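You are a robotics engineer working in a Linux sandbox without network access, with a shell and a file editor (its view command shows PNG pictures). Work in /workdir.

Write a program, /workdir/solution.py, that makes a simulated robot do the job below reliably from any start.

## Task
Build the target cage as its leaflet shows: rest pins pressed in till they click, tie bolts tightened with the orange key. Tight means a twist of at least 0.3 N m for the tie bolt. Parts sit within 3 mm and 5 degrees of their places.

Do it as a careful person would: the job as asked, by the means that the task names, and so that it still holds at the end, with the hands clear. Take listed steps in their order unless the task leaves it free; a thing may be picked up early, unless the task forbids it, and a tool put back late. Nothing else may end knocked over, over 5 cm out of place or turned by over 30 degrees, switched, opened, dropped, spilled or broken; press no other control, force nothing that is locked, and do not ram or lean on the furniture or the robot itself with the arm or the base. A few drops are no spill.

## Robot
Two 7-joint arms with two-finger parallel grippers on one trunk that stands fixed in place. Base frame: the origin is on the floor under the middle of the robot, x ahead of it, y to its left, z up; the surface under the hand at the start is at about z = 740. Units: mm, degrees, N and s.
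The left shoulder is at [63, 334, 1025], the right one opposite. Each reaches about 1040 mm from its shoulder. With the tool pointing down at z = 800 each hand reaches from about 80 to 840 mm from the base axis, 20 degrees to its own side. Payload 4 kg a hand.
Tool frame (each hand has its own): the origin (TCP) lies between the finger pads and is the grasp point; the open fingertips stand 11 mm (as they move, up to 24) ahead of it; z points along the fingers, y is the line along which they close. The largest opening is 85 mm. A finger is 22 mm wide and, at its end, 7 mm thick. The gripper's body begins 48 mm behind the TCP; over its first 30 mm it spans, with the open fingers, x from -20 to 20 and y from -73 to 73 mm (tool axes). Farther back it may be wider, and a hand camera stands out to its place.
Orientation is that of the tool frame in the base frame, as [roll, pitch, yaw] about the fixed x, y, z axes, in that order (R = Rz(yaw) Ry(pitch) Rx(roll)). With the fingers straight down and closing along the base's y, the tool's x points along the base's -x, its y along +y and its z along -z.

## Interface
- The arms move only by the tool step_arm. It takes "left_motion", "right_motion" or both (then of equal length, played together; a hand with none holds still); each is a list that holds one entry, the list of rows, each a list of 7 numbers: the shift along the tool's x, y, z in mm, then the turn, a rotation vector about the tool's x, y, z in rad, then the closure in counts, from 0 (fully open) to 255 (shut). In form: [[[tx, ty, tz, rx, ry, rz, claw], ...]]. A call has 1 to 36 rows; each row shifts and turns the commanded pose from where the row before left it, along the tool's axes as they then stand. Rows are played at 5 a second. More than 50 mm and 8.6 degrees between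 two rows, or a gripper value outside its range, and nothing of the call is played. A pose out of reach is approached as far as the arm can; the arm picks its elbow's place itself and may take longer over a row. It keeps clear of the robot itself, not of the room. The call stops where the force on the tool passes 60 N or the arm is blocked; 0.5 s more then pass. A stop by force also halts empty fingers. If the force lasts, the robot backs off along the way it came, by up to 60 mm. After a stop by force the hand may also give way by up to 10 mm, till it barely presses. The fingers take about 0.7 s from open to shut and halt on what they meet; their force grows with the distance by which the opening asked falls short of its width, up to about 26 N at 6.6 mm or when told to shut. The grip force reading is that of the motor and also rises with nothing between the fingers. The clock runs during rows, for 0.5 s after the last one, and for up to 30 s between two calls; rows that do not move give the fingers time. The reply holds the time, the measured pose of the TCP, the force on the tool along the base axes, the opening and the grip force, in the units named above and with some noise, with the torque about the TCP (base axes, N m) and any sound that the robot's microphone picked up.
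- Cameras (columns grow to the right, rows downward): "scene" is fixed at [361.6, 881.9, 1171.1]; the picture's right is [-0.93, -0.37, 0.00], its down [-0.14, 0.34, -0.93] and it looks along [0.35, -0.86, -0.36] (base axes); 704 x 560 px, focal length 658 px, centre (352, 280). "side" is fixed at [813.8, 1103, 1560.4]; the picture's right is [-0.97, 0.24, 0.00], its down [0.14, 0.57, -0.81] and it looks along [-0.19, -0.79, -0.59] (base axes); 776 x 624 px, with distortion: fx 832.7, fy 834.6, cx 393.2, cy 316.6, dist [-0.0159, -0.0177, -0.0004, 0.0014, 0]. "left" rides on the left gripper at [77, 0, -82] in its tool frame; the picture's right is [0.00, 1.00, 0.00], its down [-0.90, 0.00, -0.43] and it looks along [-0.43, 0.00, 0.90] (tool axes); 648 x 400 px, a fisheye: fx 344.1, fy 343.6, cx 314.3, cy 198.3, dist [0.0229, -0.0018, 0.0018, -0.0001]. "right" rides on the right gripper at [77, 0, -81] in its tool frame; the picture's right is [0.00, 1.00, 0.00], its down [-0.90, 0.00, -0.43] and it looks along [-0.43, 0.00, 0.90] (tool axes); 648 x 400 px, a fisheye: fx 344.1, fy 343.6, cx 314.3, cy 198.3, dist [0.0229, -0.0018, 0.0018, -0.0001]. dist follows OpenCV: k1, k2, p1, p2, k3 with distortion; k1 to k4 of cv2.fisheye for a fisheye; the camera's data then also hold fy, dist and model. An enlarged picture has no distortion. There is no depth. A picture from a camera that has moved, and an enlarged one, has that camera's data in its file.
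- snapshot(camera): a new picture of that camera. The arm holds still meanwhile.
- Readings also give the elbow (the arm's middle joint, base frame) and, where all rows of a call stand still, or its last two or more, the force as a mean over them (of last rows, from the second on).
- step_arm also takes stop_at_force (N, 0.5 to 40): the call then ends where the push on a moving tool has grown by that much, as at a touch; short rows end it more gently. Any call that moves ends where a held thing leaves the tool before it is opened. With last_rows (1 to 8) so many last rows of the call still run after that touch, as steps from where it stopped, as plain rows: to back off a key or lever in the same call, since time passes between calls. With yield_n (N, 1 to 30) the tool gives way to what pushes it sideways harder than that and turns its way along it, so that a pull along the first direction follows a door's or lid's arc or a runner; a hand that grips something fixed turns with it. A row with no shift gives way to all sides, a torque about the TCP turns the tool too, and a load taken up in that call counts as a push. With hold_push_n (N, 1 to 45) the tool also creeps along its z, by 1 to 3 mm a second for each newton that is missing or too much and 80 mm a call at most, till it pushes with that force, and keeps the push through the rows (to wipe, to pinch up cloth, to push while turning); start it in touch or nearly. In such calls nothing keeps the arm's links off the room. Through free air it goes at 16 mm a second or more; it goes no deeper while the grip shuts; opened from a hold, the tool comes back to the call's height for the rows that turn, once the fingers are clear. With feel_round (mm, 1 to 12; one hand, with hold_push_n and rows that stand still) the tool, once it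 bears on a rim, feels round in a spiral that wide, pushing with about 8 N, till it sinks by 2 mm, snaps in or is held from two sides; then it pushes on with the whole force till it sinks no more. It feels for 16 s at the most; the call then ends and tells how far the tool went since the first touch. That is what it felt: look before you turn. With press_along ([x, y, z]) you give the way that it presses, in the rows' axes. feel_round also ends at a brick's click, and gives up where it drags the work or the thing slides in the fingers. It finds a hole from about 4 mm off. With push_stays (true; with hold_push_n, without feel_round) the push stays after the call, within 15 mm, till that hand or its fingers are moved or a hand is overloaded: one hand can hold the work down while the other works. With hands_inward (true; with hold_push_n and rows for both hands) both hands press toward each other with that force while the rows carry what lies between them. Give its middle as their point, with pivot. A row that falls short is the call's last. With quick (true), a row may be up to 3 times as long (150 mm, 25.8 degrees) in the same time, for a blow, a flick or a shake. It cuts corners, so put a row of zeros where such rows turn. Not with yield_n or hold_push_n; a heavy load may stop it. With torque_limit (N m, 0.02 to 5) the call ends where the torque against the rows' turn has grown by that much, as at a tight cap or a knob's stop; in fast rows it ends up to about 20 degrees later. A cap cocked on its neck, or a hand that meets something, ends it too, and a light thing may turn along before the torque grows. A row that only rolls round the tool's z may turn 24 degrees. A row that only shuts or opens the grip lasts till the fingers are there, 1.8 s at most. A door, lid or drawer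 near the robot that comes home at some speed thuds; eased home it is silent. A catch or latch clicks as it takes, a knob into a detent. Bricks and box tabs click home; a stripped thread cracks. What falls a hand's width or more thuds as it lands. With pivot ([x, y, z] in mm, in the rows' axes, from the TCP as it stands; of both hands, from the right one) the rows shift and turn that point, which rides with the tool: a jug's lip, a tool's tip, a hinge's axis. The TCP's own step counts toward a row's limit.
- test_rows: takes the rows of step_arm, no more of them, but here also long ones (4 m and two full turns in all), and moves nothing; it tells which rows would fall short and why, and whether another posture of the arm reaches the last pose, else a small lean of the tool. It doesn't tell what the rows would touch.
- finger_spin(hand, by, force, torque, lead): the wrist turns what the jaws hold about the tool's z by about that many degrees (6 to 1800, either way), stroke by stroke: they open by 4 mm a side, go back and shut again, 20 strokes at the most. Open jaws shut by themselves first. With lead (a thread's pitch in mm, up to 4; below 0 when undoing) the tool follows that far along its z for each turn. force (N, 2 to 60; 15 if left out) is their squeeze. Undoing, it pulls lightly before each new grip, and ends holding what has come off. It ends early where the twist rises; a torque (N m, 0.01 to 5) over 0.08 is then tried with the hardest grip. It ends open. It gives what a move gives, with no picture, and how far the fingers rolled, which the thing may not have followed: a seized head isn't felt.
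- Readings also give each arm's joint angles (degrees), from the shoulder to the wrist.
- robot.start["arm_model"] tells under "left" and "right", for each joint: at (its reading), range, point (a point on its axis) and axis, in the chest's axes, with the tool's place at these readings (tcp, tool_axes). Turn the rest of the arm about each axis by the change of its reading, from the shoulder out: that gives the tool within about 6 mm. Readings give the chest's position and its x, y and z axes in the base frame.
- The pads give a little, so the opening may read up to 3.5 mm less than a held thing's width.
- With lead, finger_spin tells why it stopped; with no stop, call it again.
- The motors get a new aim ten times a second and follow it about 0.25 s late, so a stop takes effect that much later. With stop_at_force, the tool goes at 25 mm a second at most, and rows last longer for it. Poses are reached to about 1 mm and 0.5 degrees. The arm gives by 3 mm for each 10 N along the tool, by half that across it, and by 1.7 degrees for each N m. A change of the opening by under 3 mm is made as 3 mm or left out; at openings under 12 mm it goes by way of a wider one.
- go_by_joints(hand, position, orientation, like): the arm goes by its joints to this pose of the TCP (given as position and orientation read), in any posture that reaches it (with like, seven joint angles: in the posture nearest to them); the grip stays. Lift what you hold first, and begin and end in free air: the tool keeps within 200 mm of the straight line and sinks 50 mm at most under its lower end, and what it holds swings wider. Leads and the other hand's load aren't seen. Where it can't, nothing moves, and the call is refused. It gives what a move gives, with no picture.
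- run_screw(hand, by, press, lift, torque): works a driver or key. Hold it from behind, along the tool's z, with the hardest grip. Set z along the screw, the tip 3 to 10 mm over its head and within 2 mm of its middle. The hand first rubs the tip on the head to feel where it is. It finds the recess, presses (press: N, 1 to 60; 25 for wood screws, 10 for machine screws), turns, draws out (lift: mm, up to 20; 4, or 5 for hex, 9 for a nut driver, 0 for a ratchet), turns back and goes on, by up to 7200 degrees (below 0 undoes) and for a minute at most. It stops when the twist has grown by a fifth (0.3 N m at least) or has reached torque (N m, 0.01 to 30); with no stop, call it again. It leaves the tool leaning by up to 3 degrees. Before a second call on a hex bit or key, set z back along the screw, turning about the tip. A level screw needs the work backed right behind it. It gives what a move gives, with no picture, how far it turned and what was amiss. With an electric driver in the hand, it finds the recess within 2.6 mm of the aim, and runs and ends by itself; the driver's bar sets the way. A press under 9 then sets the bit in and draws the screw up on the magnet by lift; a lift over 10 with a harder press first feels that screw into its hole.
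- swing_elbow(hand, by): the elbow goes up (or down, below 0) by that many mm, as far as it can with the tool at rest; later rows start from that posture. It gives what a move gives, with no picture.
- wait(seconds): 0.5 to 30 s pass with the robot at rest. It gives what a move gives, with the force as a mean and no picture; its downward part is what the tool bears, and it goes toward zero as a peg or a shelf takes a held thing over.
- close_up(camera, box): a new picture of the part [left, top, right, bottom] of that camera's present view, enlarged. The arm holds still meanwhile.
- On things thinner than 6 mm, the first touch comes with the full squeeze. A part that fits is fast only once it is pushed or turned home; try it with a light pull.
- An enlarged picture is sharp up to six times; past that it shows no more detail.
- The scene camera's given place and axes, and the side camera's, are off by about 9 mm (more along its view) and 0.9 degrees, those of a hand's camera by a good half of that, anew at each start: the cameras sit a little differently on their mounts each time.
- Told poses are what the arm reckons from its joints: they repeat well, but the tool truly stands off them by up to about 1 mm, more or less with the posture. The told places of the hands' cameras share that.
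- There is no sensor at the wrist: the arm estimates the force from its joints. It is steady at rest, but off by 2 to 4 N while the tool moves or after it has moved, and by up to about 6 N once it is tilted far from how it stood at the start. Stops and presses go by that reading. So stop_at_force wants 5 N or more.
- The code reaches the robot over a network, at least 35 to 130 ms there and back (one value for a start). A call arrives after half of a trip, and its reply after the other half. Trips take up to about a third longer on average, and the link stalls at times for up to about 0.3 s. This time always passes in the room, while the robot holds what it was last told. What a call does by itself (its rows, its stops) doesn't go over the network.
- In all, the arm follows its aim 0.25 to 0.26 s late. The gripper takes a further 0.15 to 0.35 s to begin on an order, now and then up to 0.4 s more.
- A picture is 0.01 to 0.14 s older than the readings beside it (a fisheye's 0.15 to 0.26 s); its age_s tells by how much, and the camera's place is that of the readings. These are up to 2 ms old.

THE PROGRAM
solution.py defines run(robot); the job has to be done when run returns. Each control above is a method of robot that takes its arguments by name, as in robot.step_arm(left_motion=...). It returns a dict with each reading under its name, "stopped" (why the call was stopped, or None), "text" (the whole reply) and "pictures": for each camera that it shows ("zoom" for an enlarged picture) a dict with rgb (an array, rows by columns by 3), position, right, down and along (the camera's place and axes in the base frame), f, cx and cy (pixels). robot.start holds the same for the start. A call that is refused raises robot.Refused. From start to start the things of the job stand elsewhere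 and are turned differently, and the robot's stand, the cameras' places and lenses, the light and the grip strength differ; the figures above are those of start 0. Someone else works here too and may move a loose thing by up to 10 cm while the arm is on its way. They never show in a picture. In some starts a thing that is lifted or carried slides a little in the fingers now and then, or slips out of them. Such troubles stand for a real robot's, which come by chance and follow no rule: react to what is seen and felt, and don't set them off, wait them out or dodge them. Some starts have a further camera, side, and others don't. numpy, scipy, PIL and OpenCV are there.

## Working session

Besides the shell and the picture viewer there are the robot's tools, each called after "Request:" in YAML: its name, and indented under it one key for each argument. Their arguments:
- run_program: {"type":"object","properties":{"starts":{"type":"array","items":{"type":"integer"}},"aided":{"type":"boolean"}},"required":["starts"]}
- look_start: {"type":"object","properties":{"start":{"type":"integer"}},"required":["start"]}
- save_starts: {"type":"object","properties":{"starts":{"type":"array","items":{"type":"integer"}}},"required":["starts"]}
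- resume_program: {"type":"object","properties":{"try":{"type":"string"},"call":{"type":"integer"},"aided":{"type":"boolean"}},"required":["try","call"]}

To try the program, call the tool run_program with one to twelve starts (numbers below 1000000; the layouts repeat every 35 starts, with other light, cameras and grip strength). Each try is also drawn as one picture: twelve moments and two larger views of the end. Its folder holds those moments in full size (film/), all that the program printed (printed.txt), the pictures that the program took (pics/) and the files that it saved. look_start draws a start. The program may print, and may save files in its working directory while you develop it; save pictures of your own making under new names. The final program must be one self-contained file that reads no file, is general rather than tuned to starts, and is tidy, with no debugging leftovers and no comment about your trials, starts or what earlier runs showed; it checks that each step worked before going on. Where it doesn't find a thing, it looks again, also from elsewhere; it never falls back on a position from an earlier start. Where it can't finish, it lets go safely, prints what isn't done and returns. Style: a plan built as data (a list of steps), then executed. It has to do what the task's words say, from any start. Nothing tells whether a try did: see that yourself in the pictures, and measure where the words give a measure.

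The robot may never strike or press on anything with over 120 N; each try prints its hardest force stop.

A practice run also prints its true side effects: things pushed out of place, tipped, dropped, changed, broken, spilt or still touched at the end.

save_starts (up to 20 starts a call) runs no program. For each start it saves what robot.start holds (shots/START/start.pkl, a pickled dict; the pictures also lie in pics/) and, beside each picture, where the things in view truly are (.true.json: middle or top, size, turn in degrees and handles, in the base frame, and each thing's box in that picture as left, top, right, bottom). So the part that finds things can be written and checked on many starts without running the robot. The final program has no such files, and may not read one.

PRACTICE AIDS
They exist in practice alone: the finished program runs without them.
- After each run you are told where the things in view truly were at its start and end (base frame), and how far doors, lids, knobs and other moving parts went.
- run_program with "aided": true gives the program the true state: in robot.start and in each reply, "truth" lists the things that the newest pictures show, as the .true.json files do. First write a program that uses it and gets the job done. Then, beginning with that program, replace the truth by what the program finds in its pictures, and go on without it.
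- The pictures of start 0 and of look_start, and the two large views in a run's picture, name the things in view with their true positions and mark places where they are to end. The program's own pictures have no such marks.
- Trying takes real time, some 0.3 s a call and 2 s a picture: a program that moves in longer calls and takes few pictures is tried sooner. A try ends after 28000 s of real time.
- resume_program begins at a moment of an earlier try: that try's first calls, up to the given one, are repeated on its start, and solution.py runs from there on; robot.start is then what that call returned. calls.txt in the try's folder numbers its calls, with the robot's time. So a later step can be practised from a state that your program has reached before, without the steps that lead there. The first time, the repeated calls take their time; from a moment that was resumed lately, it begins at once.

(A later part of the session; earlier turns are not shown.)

```bash
cd /workdir; cat src/b_shapes.py src/c_vision.py
```

```text
# ---------------------------------------------------------------- shapes of the things

GREY, WARM = 0, 1
DARK, LIGHT, EITHER = 1, -1, 0


def circle(radius, sides=24):
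    return radius * level(np.arange(sides) * 360.0 / sides)[:, :2]


def rectangle(half_x, half_y, corner=0.0):
    if not corner:
        return np.array([(half_x, half_y), (-half_x, half_y), (-half_x, -half_y), (half_x, -half_y)], float)
    centres = rectangle(half_x - corner, half_y - corner)
    return np.vstack([c + corner * level(90.0 * k + np.linspace(0, 90, 4))[:, :2] for k, c in enumerate(centres)])


class Shape:
    """Convex solids (they hide things and stand in the way) and the edges that a picture may show of them.

    An edge has a channel (GREY or WARM) and a tone: whether the thing is DARK or LIGHT in it beside what surrounds it.
    """

    def __init__(self, spacing=1.5):
        self.spacing, self.solids, self.boxes, self.corners, self.rows = spacing, [], [], [], []

    def edge(self, a, b, face_1, face_2, outward, channel, tone, outline_only, group):
        count = max(1, round(np.linalg.norm(b - a) / self.spacing))
        for s in (np.arange(count) + 0.5) / count:
            self.rows.append(np.r_[a + s * (b - a), unit(b - a), face_1, face_2, outward, channel, tone, outline_only, group])

    def loft(self, sections, tone=None, channel=GREY, rims=(), centre=(0, 0), group=0):
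        """A solid through the sections (z, outline); rims lists those whose edge shows even inside the outline."""
        rings = [np.c_[outline + centre, np.full(len(outline), z)] for z, outline in sections]
        corners = np.vstack(rings)
        planes = np.unique(np.round(ConvexHull(corners).equations, 5), axis=0)
        self.solids.append(planes)
        self.corners.append(corners)
        low, high = corners.min(0), corners.max(0)
        self.boxes.append(np.r_[(low + high) / 2, (high - low) / 2, len(rings[0]) in (6, 24)])
        if tone is None:
            return self
        sides = len(rings[0])
        faces = [np.tile(-UP, (sides, 1))]
        faces += [unit(np.cross(np.roll(a, -1, 0) - a, b - a)) for a, b in zip(rings, rings[1:])]
        faces += [np.tile(UP, (sides, 1))]
        for i, ring in enumerate(rings):
            for k in range(sides):
                a, b = faces[i][k], faces[i + 1][k]
                self.edge(ring[k], ring[(k + 1) % sides], a, b, unit(a + b), channel, tone, i not in rims, group + 1 + i)
                if i + 1 < len(rings):
                    a, b = faces[i + 1][k - 1], faces[i + 1][k]
                    self.edge(ring[k], rings[i + 1][k], a, b, unit(a + b), channel, tone, True, group)
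        return self

    def lathe(self, profile, tone=None, channel=GREY, rims=(), group=0):
        return self.loft([(z, circle(r)) for z, r in profile], tone, channel, rims, group=group)

    def block(self, half_x, half_y, low, high, centre=(0, 0)):
        return self.loft([(low, rectangle(half_x, half_y)), (high, rectangle(half_x, half_y))], centre=centre)

    def mark(self, centre, normal, outline, tone, channel=GREY, group=0):
        """A flat figure on a face: a hole, a dot, a stripe."""
        ring = carry(aligned(pose(centre), normal) if normal[2] > -0.99 else pose(centre) @ turn("x", 180),
                     np.c_[outline, np.zeros(len(outline))])
        for a, b in zip(ring, np.roll(ring, -1, 0)):
            self.edge(a, b, normal, normal, unit(np.cross(b - a, normal)), channel, tone, False, group)
        return self

    def done(self):
        rows = np.array(self.rows).reshape(-1, 19)
        self.point, self.tangent, self.face_1, self.face_2, self.outward = (rows[:, k:k + 3] for k in range(0, 15, 3))
        self.channel, self.tone, self.outline_only, self.group = rows[:, 15:].T.astype(int)
        self.hull = np.vstack(self.corners)
        self.radius = np.linalg.norm(self.hull, axis=1).max()
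        return self


PLATE_THICKNESS = 14.0
CORNER_HOLES = [(-80.0, -36.0), (80.0, -36.0), (80.0, 36.0), (-80.0, 36.0)]
PIN_HOLES = [(-34.0, -12.0), (34.0, -12.0), (0.0, 16.0)]
POST_BODY, SPIGOT = 46.0, 6.5
BAR_HEIGHT = 16.0
DOT = 2.9
MARKS = 90


def plate_shape():
    """Origin in the middle of the top face."""
    shape = Shape().loft([(-PLATE_THICKNESS, rectangle(100, 55, 8)), (0, rectangle(100, 55, 8))])
    for hole in CORNER_HOLES:
        shape.mark((*hole, 0), UP, circle(7.3, 32), DARK, group=MARKS)
    for hole in PIN_HOLES:
        shape.mark((*hole, 0), UP, circle(4.2), DARK, group=MARKS + 1)
    return shape.mark((0, -48, 0), UP, rectangle(50, 3), LIGHT, WARM, group=1).done()


def post_shape():
    """Origin in the middle, z along the post, x through a corner of the hexagon."""
    shoulder, end = POST_BODY / 2, POST_BODY / 2 + SPIGOT
    shape = Shape().loft([(-shoulder, circle(12.6, 6)), (shoulder, circle(12.6, 6))], DARK)
    shape.lathe([(shoulder, 7.0), (end - 1, 7.0), (end, 6.0)], EITHER, group=10)
    shape.lathe([(-end, 6.0), (1 - end, 7.0), (-shoulder, 7.0)], EITHER, group=20)
    for k in range(6):
        normal = level(30.0 + 60 * k)
        shape.mark(normal * 11.1 + UP * 10 * (-1) ** k, normal, circle(DOT), LIGHT, group=MARKS)
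    for side in (1, -1):
        shape.mark(UP * side * (end - 0.4), UP * side, circle(4.6), DARK, group=MARKS + 1)
    return shape.done()


def bar_shape(half_span, dots):
    """Origin in the middle, x along the bar, z along its holes."""
    outline, half = rectangle(half_span + 13, 12, 3), BAR_HEIGHT / 2
    shape = Shape(2.0).loft([(-half, outline), (half, outline)], DARK)
    for x in dots:
        for normal, depth in ((UP, half), (level(90.0), 12), (level(-90.0), 12)):
            shape.mark((x, 0, 0) + normal * (depth + 0.1), normal, circle(DOT), LIGHT, group=MARKS)
    for x in (-half_span, half_span):
        shape.mark((x, 0, half), UP, circle(7.3), EITHER, group=30)
    return shape.done()


# ---------------------------------------------------------------- pictures, and fitting shapes to them

class View:
    """A picture and the pose of its camera (axes: right, down, along)."""

    def __init__(self, picture, correction=np.eye(4)):
        u, _, v = np.linalg.svd(np.array([picture["right"], picture["down"], picture["along"]]).T)
        self.told = pose(picture["position"], u @ v)
        self.pose = self.told @ correction
        self.focal = np.array([picture["f"], picture.get("fy", picture["f"])])
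        self.centre = np.array([picture["cx"], picture["cy"]])
        self.lens = picture["dist"] if picture.get("model") == "fisheye" else None
        self.size = np.array(picture["rgb"].shape[1::-1])
        self.rgb = cv2.GaussianBlur(picture["rgb"].astype(np.float32), (0, 0), 0.7)
        red, blue = self.rgb[..., 0], self.rgb[..., 2]
        self.channels = [self.rgb.mean(2), 200 * (red - blue) / (red + blue + 40)]
        self.screens = []

    @property
    def eye(self):
        return self.pose[:3, 3]

    def project(self, points):
        q = carry(inverse(self.pose), points)
        if self.lens is None:
            return self.centre + self.focal * q[..., :2] / np.maximum(q[..., 2:], 1e-3)
        angle = np.arctan2(np.linalg.norm(q[..., :2], axis=-1), q[..., 2])
        bent = angle * np.polyval(np.r_[self.lens[::-1], 1], angle ** 2)
        return self.centre + self.focal * unit(q[..., :2]) * bent[..., None]

    def rays(self, pixels):
        flat = (np.asarray(pixels, float) - self.centre) / self.focal
        if self.lens is None:
            return unit(np.concatenate([flat, np.ones_like(flat[..., :1])], -1)) @ self.pose[:3, :3].T
        angle = bent = np.linalg.norm(flat, axis=-1, keepdims=True)
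        for _ in range(5):
            angle = bent / np.polyval(np.r_[self.lens[::-1], 1], angle ** 2)
        return np.concatenate([unit(flat) * np.sin(angle), np.cos(angle)], -1) @ self.pose[:3, :3].T

    def on_level(self, pixels, z):
        rays = self.rays(pixels)
        return self.eye + rays * (z - self.eye[2]) / np.minimum(rays[..., 2:], -1e-3)

    def inside(self, pixels, margin=0.0):
        return np.all((pixels >= margin) & (pixels <= self.size - 1 - margin), -1)


def sample(image, pixels):
    pixels = np.asarray(pixels, np.float32)
    flat = pixels.reshape(-1, 2)
    padded = np.pad(flat, ((0, -len(flat) % 1024), (0, 0))).reshape(-1, 1024, 2)
    values = cv2.remap(image, padded, None, cv2.INTER_LINEAR, borderMode=cv2.BORDER_REPLICATE)
    return values.reshape(-1, *image.shape[2:])[:len(flat)].reshape(pixels.shape[:-1] + image.shape[2:])


def hidden(shape, T, eye, points, margin):
    """Which points the shape, grown by margin, hides from the eye."""
    result = np.zeros(len(points), bool)
    rays = points - eye
    along = np.clip(rays @ (T[:3, 3] - eye) / np.sum(rays ** 2, 1), 0, 1)
    near = np.linalg.norm(eye + rays * along[:, None] - T[:3, 3], axis=1) < shape.radius + margin + 1
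    if not near.any():
        return result
    start, steps = carry(inverse(T), eye), rays[near] @ T[:3, :3]
    for planes in shape.solids:
        gap = margin - planes[:, 3] - planes[:, :3] @ start
        rate = steps @ planes[:, :3].T
        cut = gap / np.where(np.abs(rate) < 1e-9, 1e-9, rate)
        enter = np.where(rate < -1e-9, cut, 0).max(1)
        leave = np.where(rate < -1e-9, 1, cut).min(1)
        result[near] |= enter < np.minimum(leave, 1 - max(margin, 0) * 3 / np.linalg.norm(steps, axis=1))
    return result


def visible_edges(shape, T, view, screens):
    """Indices of the shape's edge points that the view should show."""
    sight = unit(carry(inverse(T), view.eye) - shape.point)
    facing_1, facing_2 = np.sum(sight * shape.face_1, 1), np.sum(sight * shape.face_2, 1)
    shown = np.where(shape.outline_only, facing_1 * facing_2 < 0, np.maximum(facing_1, facing_2) > 0.25)
    index = np.flatnonzero(shown & (np.abs(np.sum(sight * shape.tangent, 1)) < 0.97))
    points = carry(T, shape.point[index])
    keep = view.inside(view.project(points), 4)
    index, points = index[keep], points[keep]
    covered = hidden(shape, T, view.eye, points, -0.12)
    for other, place in list(screens) + view.screens:
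        covered |= hidden(other, place, view.eye, points, 0.5)
    return index[~covered]


@dataclass
class Matches:
    """Edge points found in a picture: each has to lie in a plane through the camera."""
    index: np.ndarray
    normal: np.ndarray
    found: np.ndarray
    eye: np.ndarray
    pixel: float


def match_edges(shape, T, view, index, reach):
    points = carry(T, shape.point[index])
    pixels = view.project(points)
    along = unit(view.project(points + 0.1 * shape.tangent[index] @ T[:3, :3].T) - pixels)
    across = along[:, ::-1] * [1, -1]
    outward = view.project(points + 0.1 * shape.outward[index] @ T[:3, :3].T) - pixels
    across *= np.where(np.sum(across * outward, 1) < 0, -1, 1)[:, None]
    pixel = float(np.median(np.linalg.norm(points - view.eye, axis=1)) / view.focal[0])
    width = int(np.ceil(reach / pixel)) + 1
    offsets = np.arange(-width - 2, width + 3)
    grid = pixels[:, None, None] + offsets[:, None, None] * across[:, None, None] + \
        np.array([-1.0, 0, 1])[:, None] * along[:, None, None]
    warm = shape.channel[index][:, None] == WARM
    profile = np.where(warm, *(sample(view.channels[c], grid).mean(2) for c in (WARM, GREY)))
    slope = (profile[:, 2:] - profile[:, :-2]) / 2
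    tone = shape.tone[index][:, None]
    slope = np.where(tone == EITHER, np.abs(slope), slope * tone)
    peak = slope[:, 1:-1]
    contrast = peak / np.where(warm, 150, profile[:, 2:-2] + 50)
    valid = (peak >= slope[:, :-2]) & (peak > slope[:, 2:]) & (contrast > 0.022)
    merit = valid * np.sqrt(np.clip(contrast, 0, 0.25)) * np.exp(-0.7 * (offsets[2:-2] / width) ** 2)
    best, rows = merit.argmax(1), np.arange(len(index))
    before, at, after = (slope[rows, best + k] for k in range(3))
    offset = offsets[2:-2][best] + 0.5 * (before - after) / np.minimum(before - 2 * at + after, -1e-6)
    spot = pixels + across * np.clip(offset, -width - 1, width + 1)[:, None]
    normal = unit(np.cross(view.rays(spot), view.rays(spot + along)))
    normal *= np.sign(np.sum(normal * (view.rays(spot + across) - view.rays(spot)), 1))[:, None]
    return Matches(index, normal, merit[rows, best] > 0, view.eye, pixel)


def misfit(shape, T, matches):
    """The edge points' distances from their planes, and how these change with a twist of T."""
    points = carry(T, shape.point[matches.index])
    rates = np.c_[matches.normal, np.cross(points - T[:3, 3], matches.normal)]
    return np.sum(matches.normal * (points - matches.eye), 1), rates


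@dataclass
class Fit:
    pose: np.ndarray
    support: float = 0.0
    mark_support: float = 0.0
    count: int = 0
    information: np.ndarray = field(default_factory=lambda: np.zeros((6, 6)))


def spread(side, height, tilt, spin):
    """The information matrix of a pose that is known to these mm and degrees."""
    return np.diag(1 / np.r_[side, side, height, np.radians([tilt, tilt, spin])] ** 2)


def fit_shape(shape, guess, views, prior, reach, screens=(), start=None):
    """Moves the shape from start (or guess) till its edges lie on the pictures' edges; prior ties it to guess."""
    T, result = guess if start is None else start, Fit(guess)
    finest = max(0.3, 1.2 * np.mean([np.linalg.norm(v.eye - T[:3, 3]) / v.focal[0] for v in views]))
    rounds = max(1, int(np.ceil(np.log(max(reach / finest, 1)) / np.log(1.6))))
    for width in np.r_[reach, np.geomspace(max(reach, finest), finest, rounds + 1)]:
        indices = [visible_edges(shape, T, view, screens) for view in views]
        found = [match_edges(shape, T, view, index, width) for view, index in zip(views, indices) if len(index) > 5]
        if not found:
            return Fit(guess)
        for _ in range(3):
            errors, rates = (np.concatenate(a) for a in zip(*(misfit(shape, T, m) for m in found)))
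            weights = np.concatenate([m.found * np.where(shape.tone[m.index] == EITHER, 0.4, 1.0) for m in found])
            weights = weights / (1 + (errors / (0.4 * width)) ** 2) ** 2 / max(width, finest) ** 2
            information = rates.T @ (rates * weights[:, None])
            pull = rates.T @ (errors * weights) + prior @ twist_between(guess, T)
            T = twisted(T, -np.linalg.solve(information + prior, pull))
        good = np.concatenate([m.found for m in found]) & (np.abs(errors) < finest)
        marks = np.concatenate([shape.group[m.index] >= MARKS for m in found])
        result = Fit(T, good.mean(), good[marks].mean() if marks.any() else 0.0, int(good.sum()), information)
    return result
```

```bash
cd /workdir; cat dev/tools.py dev/lib1.py dev/meas.py dev/meas3.py dev/mont.py dev/pm.py
```

```text
import glob,pickle,sys,os
import numpy as np, cv2
sys.path.insert(0,'/workdir/dev')
from mont import mont
np.set_printoptions(precision=2,suppress=True,linewidth=170)
def load(g,upto='z'):
    src=''.join(open(f).read() for f in sorted(glob.glob('/workdir/src/*.py')) if os.path.basename(f)[0]<=upto)
    open('/tmp/_all.py','w').write(src)
    exec(compile(src,'/tmp/_all.py','exec'),g)
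    g.update(overlay=lambda *a,**k:overlay(g,*a,**k),groups=lambda *a,**k:groups(g,*a,**k))
def pk(f): return pickle.load(open(f,'rb'))
def overlay(g,view,items,screens=(),scale=1,im=None):
    if im is None:
        im=np.ascontiguousarray(view.rgb[...,::-1].astype(np.uint8))
        if scale!=1: im=cv2.resize(im,None,fx=scale,fy=scale,interpolation=cv2.INTER_CUBIC)
    for shape,T in items:
        idx=g['visible_edges'](shape,T,view,screens)
        if len(idx)<1: continue
        m=g['match_edges'](shape,T,view,idx,.6); e,_=g['misfit'](shape,T,m)
        uv=(view.project(g['carry'](T,shape.point[idx]))+.5)*scale-.5
        for p,ok in zip(uv,m.found&(abs(e)<max(.3,1.2*m.pixel))):
            cv2.circle(im,(int(p[0]*16),int(p[1]*16)),18,(0,255,0) if ok else (0,0,255),-1,cv2.LINE_AA,4)
    return im
def groups(g,shape,T,view,reach=.8,screens=()):
    idx=g['visible_edges'](shape,T,view,screens); m=g['match_edges'](shape,T,view,idx,reach); e,_=g['misfit'](shape,T,m)
    out={}
    for k in np.unique(shape.group[idx]):
        s=(shape.group[idx]==k)&m.found
        if s.sum()>3: out[int(k)]=(round(float(-np.median(e[s])),2),int(s.sum()))
    return out

import pickle,time
class A:
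    def __init__(s,robot):
        s.r=robot; s.last=robot.start; s.claw={'left':0,'right':0}; s.aim={h:s.tool(h) for h in s.claw}
    def tool(s,h): return pose(s.last[h+'_position'],Rotation.from_euler('xyz',s.last[h+'_orientation'],degrees=True).as_matrix())
    def go(s,h,p,hd,tilt=0,step=45,ang=8,claw=None,hold=2,quiet=False,**kw):
        T0=s.aim[h]; p=np.array(p,float); a0=tool_angles(T0); S=np.array([63,334 if h=='left' else -334,0])
        mid=azimuth(T0[:3,3]-S)+(-1 if h=='left' else 1)*s.last[h+'_joint angles'][6]
        a0[0]=mid+wrap(a0[0]-mid); az=azimuth(p-S); a1=np.array([az+wrap(hd-az),tilt,0])
        if claw is not None: s.claw[h]=claw
        n=max(1,int(np.ceil(max(np.linalg.norm(p-T0[:3,3])/step,np.linalg.norm(a1-a0)/ang))))
        rows=[];Tk=T0
        for k in range(1,n+1):
            Tn=tool_pose(T0[:3,3]+(p-T0[:3,3])*k/n,*(a0+(a1-a0)*k/n)); D=inverse(Tk)@Tn
            rows.append([*D[:3,3],*Rotation.from_matrix(D[:3,:3]).as_rotvec(),s.claw[h]]); Tk=Tn
        rows+=[[0,0,0,0,0,0,s.claw[h]]]*hold
        for i in range(0,len(rows),36):
            t=time.time()
            s.last=L=s.r.step_arm(**{h+'_motion':[rows[i:i+36]]},**kw)
            if L['stopped']: break
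        e=twist_between(Tk,s.tool(h))
        if not quiet: print('go',h,np.round(p,1),hd,tilt,'err',np.round(e[:3],1),np.round(np.degrees(e[3:]),1),'F',L[h+'_force'],L[h+'_grip_width'],L['stopped'],'t',L['t'],'q',L[h+'_joint angles'],round(time.time()-t,1))
        s.aim[h]=s.tool(h) if L['stopped'] or np.linalg.norm(e[:3])>3 else Tk
        return e
    def save(s,name,r,cam):
        pic=dict(r['pictures'][cam]); pic['read']={k:v for k,v in s.last.items() if k not in('pictures','text','truth')}
        pickle.dump(pic,open(name+'.pkl','wb'))
    def snap(s,cam,name):
        r=s.r.snapshot(camera=cam); s.save(name,r,cam); return r
    def zoom(s,cam,box,name):
        r=s.r.close_up(camera=cam,box=box); s.save(name,r,'zoom'); return r
    def zoomat(s,h,P,size,name):
        v=View(s.r.start['pictures'][h]); v.pose=s.tool(h)@pose((77,0,-81.3))@turn('y',-25.5)@turn('z',90)
        u,w=v.project(np.array(P,float)); half=min(200,344*size/2/np.linalg.norm(v.eye-P))
        u=np.clip(u,half,648-half);w=np.clip(w,half,400-half)
        return s.zoom(h,[int(u-half),int(w-half),int(u+half),int(w+half)],name)
    def look(s,h,P,dist,hd,tilt,size,name,up=8):
        R=tool_pose((0,0,0),hd,tilt)[:3,:3]; a=np.radians(25.5-up); d=R@np.array([-np.sin(a),0,np.cos(a)])
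        s.go(h,np.array(P)-dist*d-R@[77,0,-81.3],hd,tilt)
        return s.zoomat(h,P,size,name)
from tools import *
load(globals(),'c')
def tool_of(p,h): r=p['read']; return pose(r[h+'_position'],Rotation.from_euler('xyz',r[h+'_orientation'],degrees=True).as_matrix())
def joint(build,th,sig,T,views,prior,reaches=(3,2,1.2,.8,.6,.5,.4),cam=False,fk=(.3,.05),scr=()):
    names=list(sig); n=len(names); K=len(views); th=dict(th); T0=T; eps=np.zeros((K,6)); C=np.zeros(6); th0=dict(th)
    for v in views: v.base=v.pose.copy()
    for w in reaches:
      for rep in range(2):
        sh=build(th); D=[]
        for k in names:
            s2=build({**th,k:th[k]+1e-3}); D.append((s2.point-sh.point)/1e-3 if len(s2.point)==len(sh.point) else (sh.point-build({**th,k:th[k]-1e-3}).point)/1e-3)
        N=n+12+6*K; H=np.zeros((N,N)); g=np.zeros(N); sup=[]
        for i,v in enumerate(views):
            v.pose=v.base@twisted(np.eye(4),C); Ti=twisted(T,eps[i])
            idx=visible_edges(sh,Ti,v,scr); m=match_edges(sh,Ti,v,idx,w); e,J=misfit(sh,Ti,m)
            wt=m.found/(1+(e/(.4*max(w,2*m.pixel)))**2)**2/.3**2*np.where(sh.tone[idx]==0,.4,1); sup.append((m.found&(abs(e)<max(.3,m.pixel))).mean())
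            A=np.zeros((len(e),N)); nl=m.normal@Ti[:3,:3]
            for k in range(n): A[:,k]=np.sum(nl*D[k][idx],1)
            A[:,n:n+6]=J; A[:,n+12+6*i:n+18+6*i]=J
            if cam:
                P=carry(inverse(v.pose),carry(Ti,sh.point[idx])); nc=m.normal@v.pose[:3,:3]; A[:,n+6:n+12]=-np.c_[nc,np.cross(P,nc)]
            H+=A.T@(A*wt[:,None]); g+=A.T@(e*wt)
            S=spread(fk[0],fk[0],fk[1],fk[1]); sl=slice(n+12+6*i,n+18+6*i); H[sl,sl]+=S; g[sl]+=S@eps[i]
        for k,nm in enumerate(names): H[k,k]+=1/sig[nm]**2; g[k]+=(th[nm]-th0[nm])/sig[nm]**2
        H[n:n+6,n:n+6]+=prior; g[n:n+6]+=prior@twist_between(T0,T); S=spread(5,5,1,1); H[n+6:n+12,n+6:n+12]+=S; g[n+6:n+12]+=S@C
        d=-np.linalg.solve(H,g)
        for k,nm in enumerate(names): th[nm]+=d[k]
        T=twisted(T,d[n:n+6]); C+=d[n+6:n+12]; eps+=d[n+12:].reshape(K,6)
    sd=np.sqrt(np.diag(np.linalg.inv(H)))
    print({k:(round(float(th[k]),2),round(float(sd[i]),2)) for i,k in enumerate(names)})
    print(' pose',T[:3,3],round(yaw_of(T),2),round(lean(T),2),'sup',np.array(sup),'eps rms',eps[:,:3].std(0),np.degrees(eps[:,3:].std(0)))
    if cam: print(' cam',C[:3],np.degrees(C[3:]),sd[n+6:n+9],np.degrees(sd[n+9:n+12]))
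    return th,T,[twisted(T,e) for e in eps],twisted(np.eye(4),C)
R='/workdir/runs/006_start7'
def V(names,C): return [View(pk(f),C) for f in sorted(glob.glob(f'{R}/{names}.pkl'))]
def plate(t):
    s=Shape().loft([(-14,rectangle(100,55,8)),(0,rectangle(100,55,8))])
    for a in(-1,1):
        for b in(-1,1): s.mark((a*t['hx'],b*t['hy'],0),UP,circle(t['r'],32),DARK,group=90)
    for h in[(-t['px'],t['py']),(t['px'],t['py']),(0,t['qy'])]: s.mark((*h,0),UP,circle(t['pr']),DARK,group=91)
    s.spacing=1.513
    return s.mark((0,t['sy'],.1),UP,rectangle(t['sx'],t['sw']),LIGHT,WARM,group=1).done()
if __name__=='__main__':
  t=dict(hx=80,hy=36,r=7.3,px=34,py=-12,qy=16,pr=4.2,sy=-48,sx=50,sw=3); Cs={}
  for h in 'lr':
    vs=V(f'c{h}?',np.eye(4)); sig={k:1 for k in t}; sig['hx']=.01
    th,T,Ts,C=joint(plate,t,sig,upright((567,-38,754),-89),vs,spread(3,1,.05,2),(7,6,5,4,3,2,1.2,.8,.6,.5),cam=True); Cs[h]=C
    for f in sorted(glob.glob(f'{R}/c{h}?.pkl')):
        p=pk(f); Tt=tool_of(p,'left' if h=='l' else 'right'); print('   ',p['position']-carry(Tt,(76.9,0,-81.3)),end='')
    print()
  pickle.dump(Cs,open('C7.pkl','wb'))
  cv2.imwrite('../v/m1.png',overlay(vs[4],[(plate(th),Ts[4])],scale=2)[300:1000])
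from meas import *
Cs=pk('C7.pkl'); ims=[]; C=Cs['r']
def tri(vs,uvs):
    A=np.zeros((3,3));b=np.zeros(3)
    for v,uv in zip(vs,uvs):
        d=v.rays(np.array(uv,float)); M=np.eye(3)-np.outer(d,d); A+=M;b+=M@v.eye
    return np.linalg.solve(A,b)
rk=V('rack?',C); 
def px(x,y,col): return ((x-486*col)/.75,(y-972)/.75)
for nm,a,b in (('pinL',(660,1363),(1167,1025)),('pinM',(715,1370),(1113,1067)),('pinR',(770,1376),(1067,1105)),('key',(724,1281),(1178,1174)),('hole',(697,1188),(1266,1184)),('hole',(772,1195),(1205,1215)),('hole',(704,1117),(1295,1227)),('corner',(786,1393),(1041,1077))):
    print(nm,tri([rk[0],rk[3]],[px(*a,1),px(*b,2)]))
def bolt(t):
    s=Shape(1.513).lathe([(-141,t['r']),(t['w0'],t['r'])],DARK).lathe([(t['w0'],t['wr']),(t['w1'],t['wr'])],DARK,group=10).lathe([(t['w1'],t['hr']),(-.5,t['hr']),(0,t['hr']-.5)],DARK,group=20)
    return s.mark((0,0,0),UP,circle(t['sr']),DARK,group=30).done()
t=dict(r=4,w0=-10,w1=-8,wr=10.5,hr=6.5,sr=3.6); vs=V('bolt?',C)+rk
th,T,Ts,_=joint(bolt,t,{k:.5 for k in t},upright((533,-194,884.5)),vs,spread(3,.5,1,1)); ims+=[overlay(vs[1],[(bolt(th),Ts[1])])]
def key(t):
    a=rectangle(t['L'],t['W'],t['cr']); b=rectangle(t['L']-t['c'],t['W']-t['c'],t['cr']-t['c']+t['dc'])
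    return Shape(1.513).loft([(-t['H'],b),(t['cz']-t['H'],a),(t['H']-t['cz'],a),(t['H'],b)],LIGHT,WARM).lathe([(-45,t['r']),(-t['H'],t['r'])],DARK,group=20).done()
t=dict(L=30,W=8,H=11,cr=5,c=2.5,cz=3,dc=0,r=3.2); vs=V('key?',C)+rk
p=tri([rk[0],rk[3]],[px(724,1281,1),px(1178,1174,2)])
th,T,Ts,_=joint(key,t,{k:1 for k in t},upright(p,-86),vs,spread(3,3,1,3),(4,3,2,1.2,.8,.6,.5,.4)); ims+=[overlay(vs[3],[(key(th),Ts[3])])]
def pin(t):
    return Shape(1.513).lathe([(t['z0'],t['r']),(t['z1'],t['r'])],DARK).lathe([(t['z1'],t['R']),(t['z2'],t['R']),(t['z3'],t['R3']),(0,t['R4'])],LIGHT,WARM,rims=(0,),group=20).done()
t=dict(z0=-30,r=7,z1=-12,R=7.4,z2=-5,z3=-1.5,R3=5.5,R4=3); vs=V('pin?',C)+rk
p=tri([rk[0],rk[3]],[px(715,1370,1),px(1113,1067,2)])
th,T,Ts,_=joint(pin,t,{k:1.5 for k in t},upright(p+[0,0,5]),vs,spread(3,3,.1,3),(3,2,1.2,.8,.6,.5,.4)); ims+=[overlay(vs[0],[(pin(th),Ts[0])])]
def stand(t):
    s=Shape(3.013).loft([(-12,rectangle(t['L'],t['W'],8)),(0,rectangle(t['L'],t['W'],8))],DARK)
    for a in(-1.5,-.5,.5,1.5):
        for b in(-1,1): s.mark((a*t['px'],b*t['py'],0),UP,circle(t['r']),DARK,group=90)
    return s.done()
vs=V('stand?',Cs['l']); h=vs[0].on_level(np.array([((x-1458)/.75,(y-972)/.75) for x,y in((1620,1080),(1711,1063),(1669,1352),(1760,1336))]),752); print(h)
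t=dict(L=110,W=52,px=60,py=30,r=7.5)
th,T,Ts,_=joint(stand,t,{k:5 for k in t},upright(h.mean(0),azimuth(h[0]+h[1]-h[2]-h[3])),vs,spread(3,3,.1,3),(6,4,3,2,1.2,.8,.6,.5)); ims+=[overlay(vs[0],[(stand(th),Ts[0])])]
# rack top rectified
g=np.stack(np.meshgrid(np.arange(-324,324)*.45,np.arange(-324,324)*.45),-1)
for v in rk[:1]+rk[2:3]:
    P=carry(upright((503,-229,768),4),np.concatenate([g*[1,-1],0*g[...,:1]],-1)); ims.append(sample(v.rgb,v.project(P))[...,::-1].astype(np.uint8))
mont(ims,'../v/m1.png',3)
import sys,cv2,numpy as np
def mont(files,out,cols,scale=1.0):
    ims=[cv2.imread(f) if isinstance(f,str) else f for f in files]
    h=max(i.shape[0] for i in ims);w=max(i.shape[1] for i in ims)
    rows=(len(ims)+cols-1)//cols
    M=np.zeros((rows*h,cols*w,3),np.uint8)
    for k,i in enumerate(ims):
        i=i.copy()
        if isinstance(files[k],str): cv2.putText(i,'/'.join(files[k].split('/')[-3:]),(4,14),0,0.45,(0,0,255),1)
        M[k//cols*h:k//cols*h+i.shape[0],k%cols*w:k%cols*w+i.shape[1]]=i
    if scale!=1: M=cv2.resize(M,None,fx=scale,fy=scale,interpolation=cv2.INTER_AREA if scale<1 else cv2.INTER_CUBIC)
    cv2.imwrite(out,M)
if __name__=='__main__':
    mont(sys.argv[4:],sys.argv[1],int(sys.argv[2]),float(sys.argv[3]))
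import sys,pickle,cv2
from mont import mont
ims=[]
for f in sys.argv[4:]:
    im=pickle.load(open(f,'rb'))['rgb'][...,::-1].copy(); cv2.putText(im,f.split('/')[-1][:-4],(5,25),0,.9,(0,0,255),2); ims.append(im)
mont(ims,sys.argv[1],int(sys.argv[2]),float(sys.argv[3]))
```

```bash
cd /workdir; ls runs/003_start0 runs/004_start0; cat shots/7/pics/000_scene.true.json | head -c 3500; echo; python dev/mont.py v/leaf.png 3 0.8 runs/003_start0/leafz*.png runs/004_start0/leafz*.png
```

```text
runs/003_start0:
calls.txt
film
film.png
leaf.pkl
leaf.png
leafz.pkl
leafz.png
leafz0.pkl
leafz0.png
leafz1.pkl
leafz1.png
leafz2.pkl
leafz2.png
leafz3.pkl
leafz3.png
leafz4.pkl
leafz4.png
leafz5.pkl
leafz5.png
pics
printed.txt
solution.py

runs/004_start0:
calls.txt
film
film.png
leaf.pkl
leaf.png
leafz0.pkl
leafz0.png
leafz1.pkl
leafz1.png
leafz2.pkl
leafz2.png
leafz3.pkl
leafz3.png
leafz4.pkl
leafz4.png
leafz5.pkl
leafz5.png
p1.pkl
p1.png
p2.pkl
p2.png
p3.pkl
p3.png
p4.pkl
p4.png
p5.pkl
p5.png
pics
posts.pkl
posts.png
printed.txt
r1.pkl
r1.png
r2.pkl
r2.png
r3.pkl
r3.png
r4.pkl
r4.png
r5.pkl
r5.png
rack.pkl
rack.png
rack2.pkl
rack2.png
s1.pkl
s1.png
s2.pkl
s2.png
s3.pkl
s3.png
solution.py
{"time_s": 0.0, "things": [{"name": "cage base plate", "centre": [567.0, -38.0, 747.0], "size": [200.0, 110.0, 14.0], "yaw": -89.0, "tilt": 0, "foot_top_z": [740.0, 754.0], "box": [258, 332, 408, 397]}, {"name": "hexagon post", "centre": [406.0, 222.0, 770.0], "size": [25.0, 22.0, 59.0], "yaw": 4.0, "tilt": 0, "foot_top_z": [740.0, 799.0], "box": [340, 413, 368, 483]}, {"name": "hexagon post", "centre": [637.0, 97.0, 770.0], "size": [25.0, 22.0, 59.0], "yaw": -26.0, "tilt": 0, "foot_top_z": [740.0, 799.0], "box": [214, 339, 238, 391]}, {"name": "hexagon post", "centre": [391.0, 104.0, 770.0], "size":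 [25.0, 22.0, 59.0], "yaw": -167.0, "tilt": 0, "foot_top_z": [740.0, 799.0], "box": [410, 376, 437, 437]}, {"name": "hexagon post", "centre": [332.0, 162.0, 770.0], "size": [25.0, 22.0, 59.0], "yaw": 140.0, "tilt": 0, "foot_top_z": [740.0, 799.0], "box": [444, 406, 475, 474]}, {"name": "hexagon post", "centre": [548.0, 241.0, 770.0], "size": [25.0, 22.0, 59.0], "yaw": -174.0, "tilt": 0, "foot_top_z": [740.0, 799.0], "box": [194, 392, 220, 454]}, {"name": "hexagon post", "centre": [451.0, 250.0, 770.0], "size": [25.0, 22.0, 59.0], "yaw": -85.0, "tilt": 0, "foot_top_z": [740.0, 799.0], "box": [276, 414, 306, 477]}, {"name": "hexagon post", "centre": [392.0, 176.0, 770.0], "size": [25.0, 22.0, 59.0], "yaw": 146.0, "tilt": 0, "foot_top_z": [740.0, 799.0], "box": [376, 399, 406, 466]}, {"name": "hexagon post", "centre": [688.0, 236.0, 770.0], "size": [25.0, 22.0, 59.0], "yaw": -65.0, "tilt": 0, "foot_top_z": [740.0, 799.0], "box": [85, 366, 114, 426]}, {"name": "long cage bar", "centre": [359.0, -24.0, 748.0], "size": [186.0, 24.0, 16.0], "yaw": -99.0, "tilt": 0, "foot_top_z": [740.0, 756.0], "box": [443, 364, 540, 424]}, {"name": "short cage bar", "centre": [476.0, -98.0, 748.0], "size": [98.0, 24.0, 16.0], "yaw": -90.0, "tilt": 0, "foot_top_z": [740.0, 756.0], "box": [399, 342, 446, 378]}, {"name": "long cage bar", "centre": [429.0, -30.0, 748.0], "size": [186.0, 24.0, 16.0], "yaw": -86.0, "tilt": 0, "foot_top_z": [740.0, 756.0], "box": [401, 352, 469, 415]}, {"name": "short cage bar", "centre": [481.0, 39.0, 748.0], "size": [98.0, 24.0, 16.0], "yaw": -91.0, "tilt": 0, "foot_top_z": [740.0, 756.0], "box": [341, 371, 400, 414]}, {"name": "tie bolt", "centre": [533.0, -195.0, 814.0], "size": [21.0, 21.0, 141.0], "yaw": -86.0, "tilt": 0, "foot_top_z": [744.0, 885.0], "box": [408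, 237, 423, 320]}, {"name": "tie bolt", "centre": [537.0, -259.0, 814.0], "size": [21.0, 21.0, 141.0], "yaw": -86.0, "tilt": 0, "foot_top_z": [744.0, 885.0], "box": [423, 231, 438, 310]}, {"name": "tie bolt", "centre": [593.0, -192.0, 814.0], "size": [21.0, 21.0, 141.0], "yaw": -86.0, "tilt": 0, "foot_top_z": [744.0, 885.0], "box": [368, 234, 383, 315]}]}
```

View /workdir/start0/pics/000_side.png

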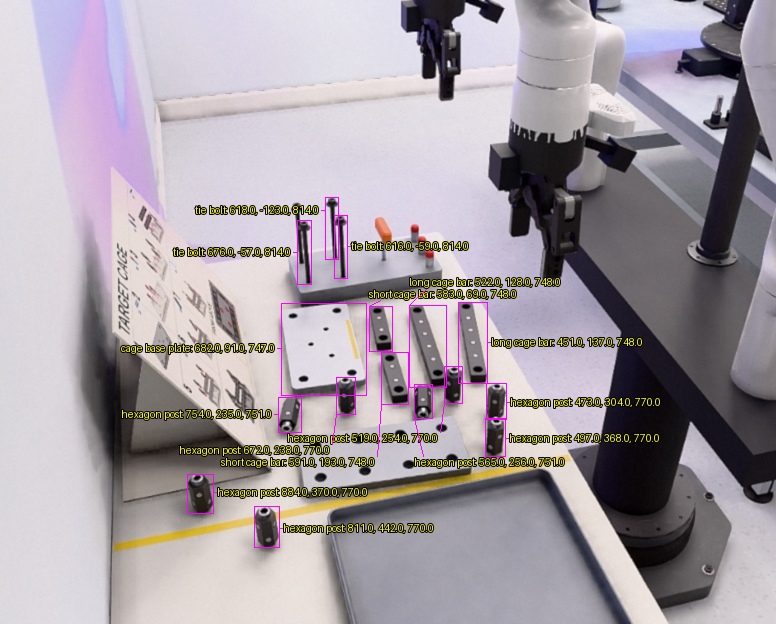

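View /workdir/v/leaf.png

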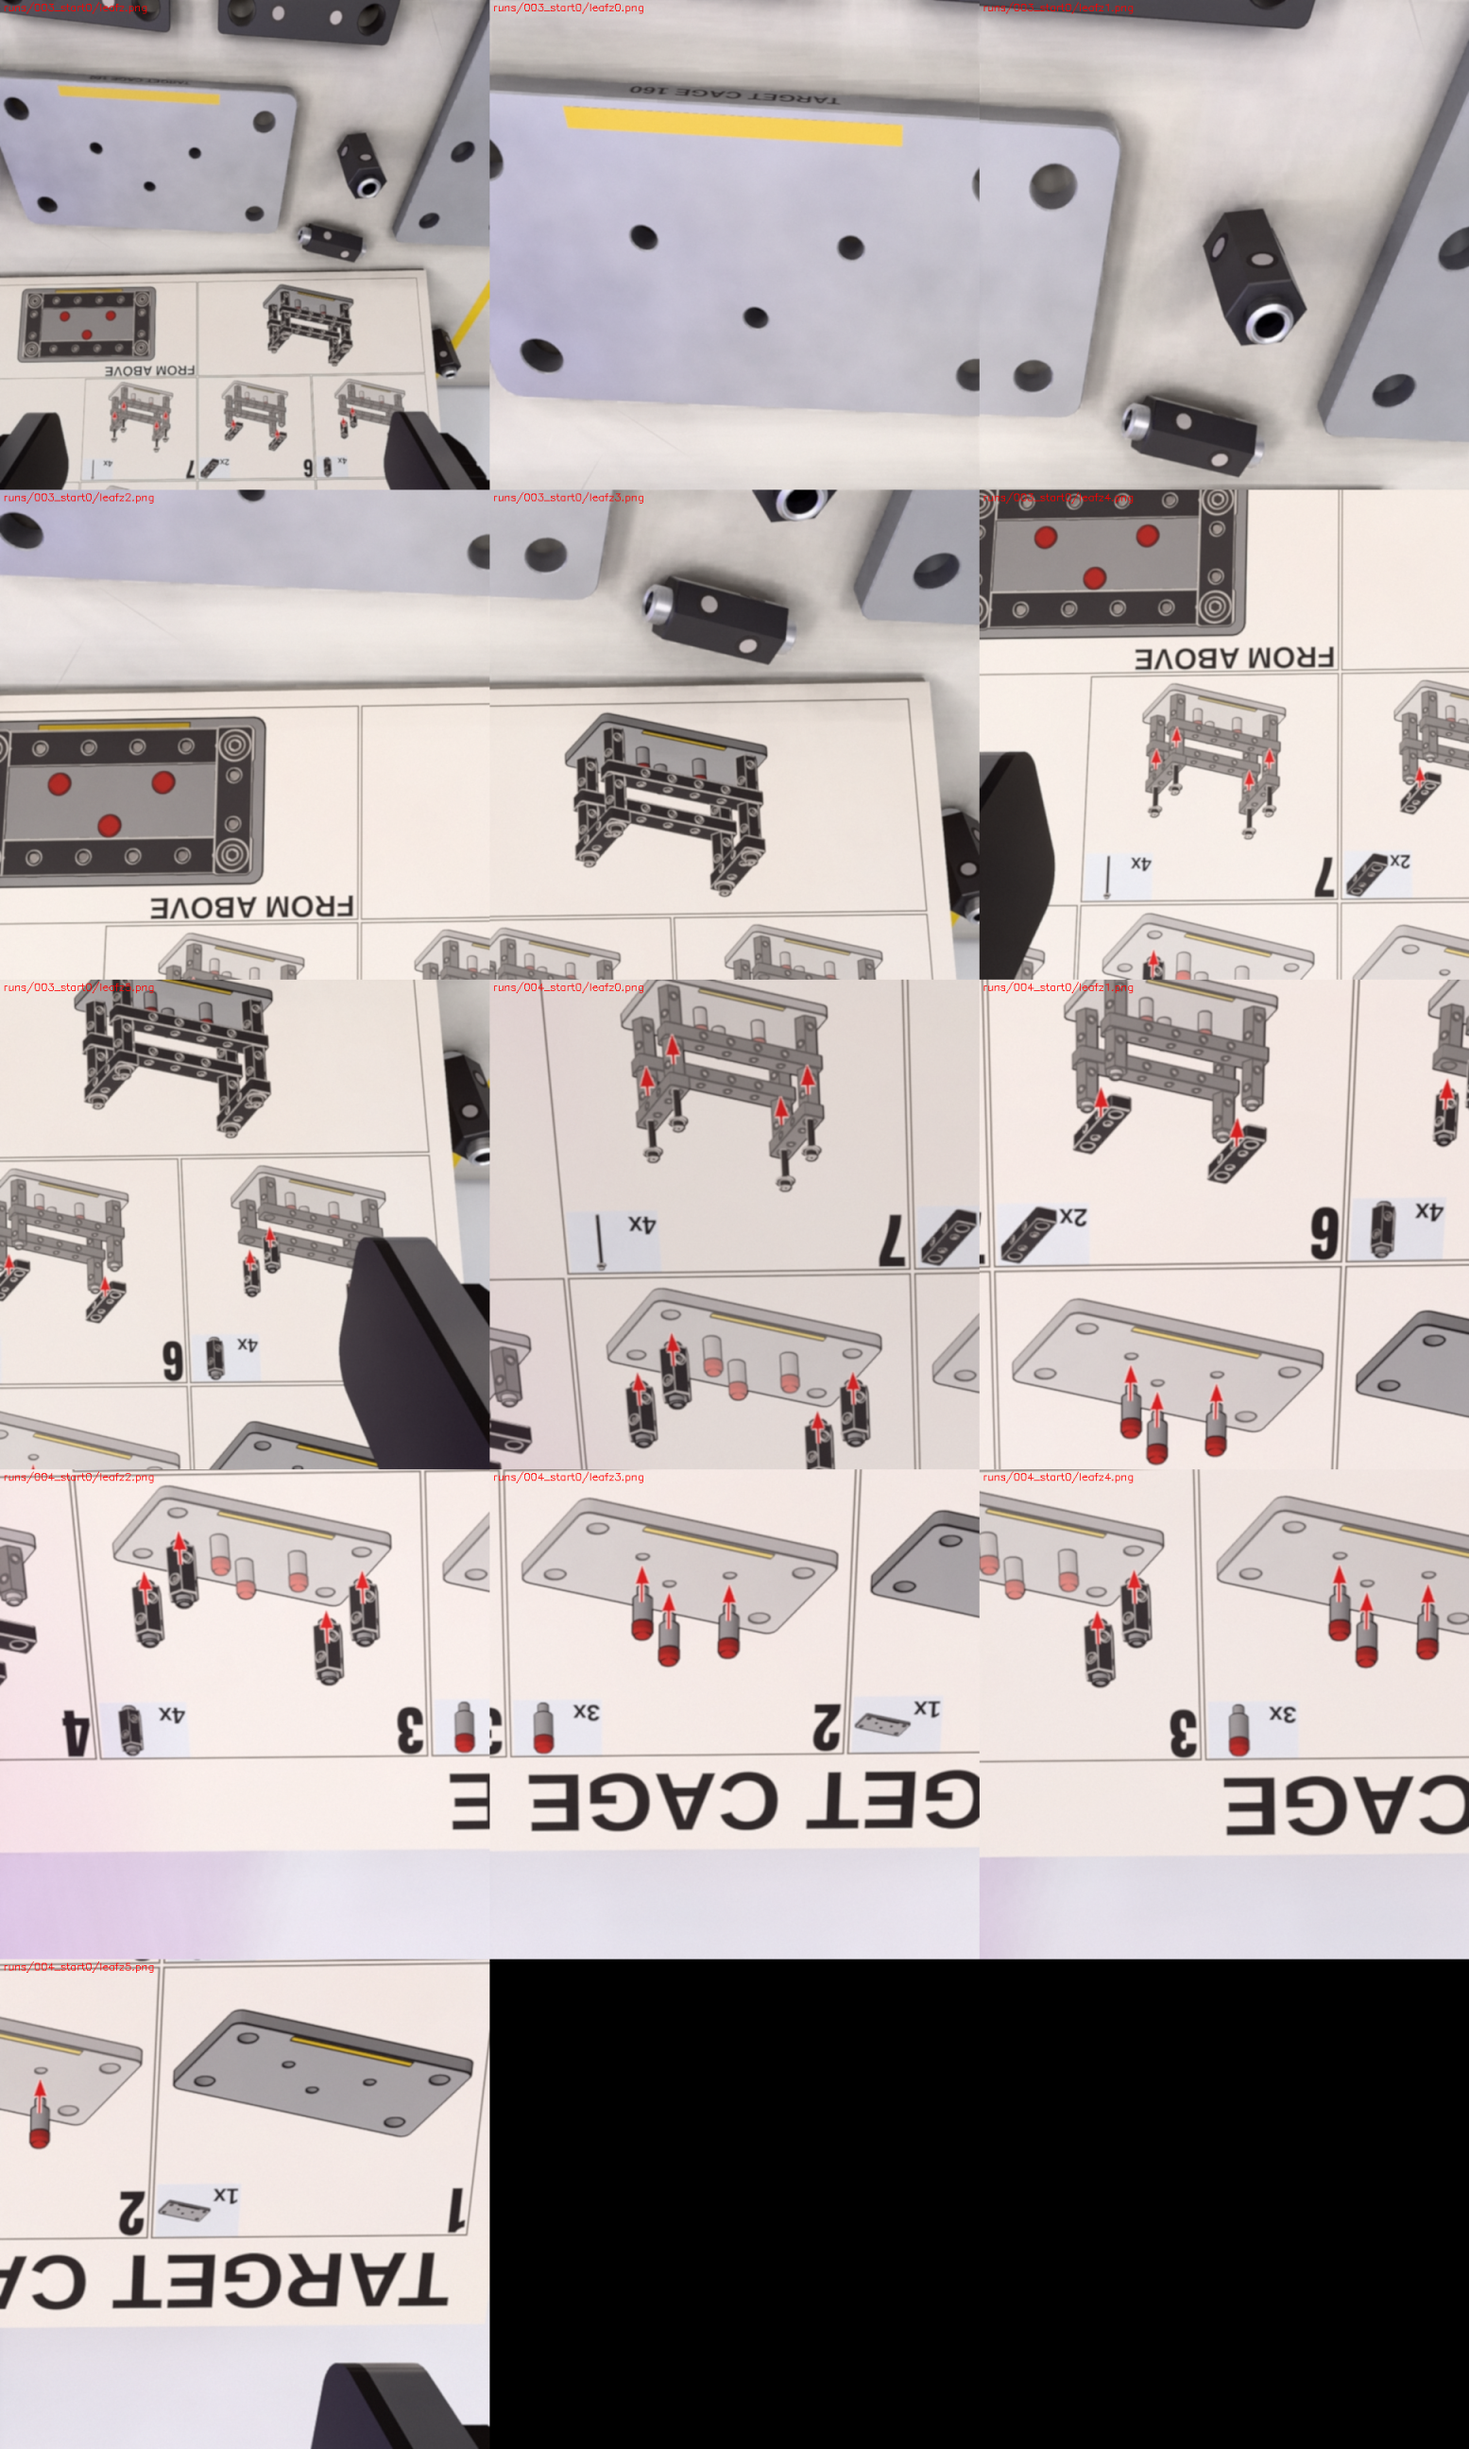

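```bash
cd /workdir; python - <<'E'
import cv2,numpy as np
a=cv2.imread('runs/004_start0/leafz2.png')[10:310,130:540][::-1,::-1]
b=cv2.imread('runs/003_start0/leafz3.png')[280:580,60:470][::-1,::-1]
cv2.imwrite('v/a.png',np.vstack([cv2.resize(x,None,fx=3,fy=3,interpolation=cv2.INTER_CUBIC) for x in (a,b)]))
E
```

```text
(no output)
```

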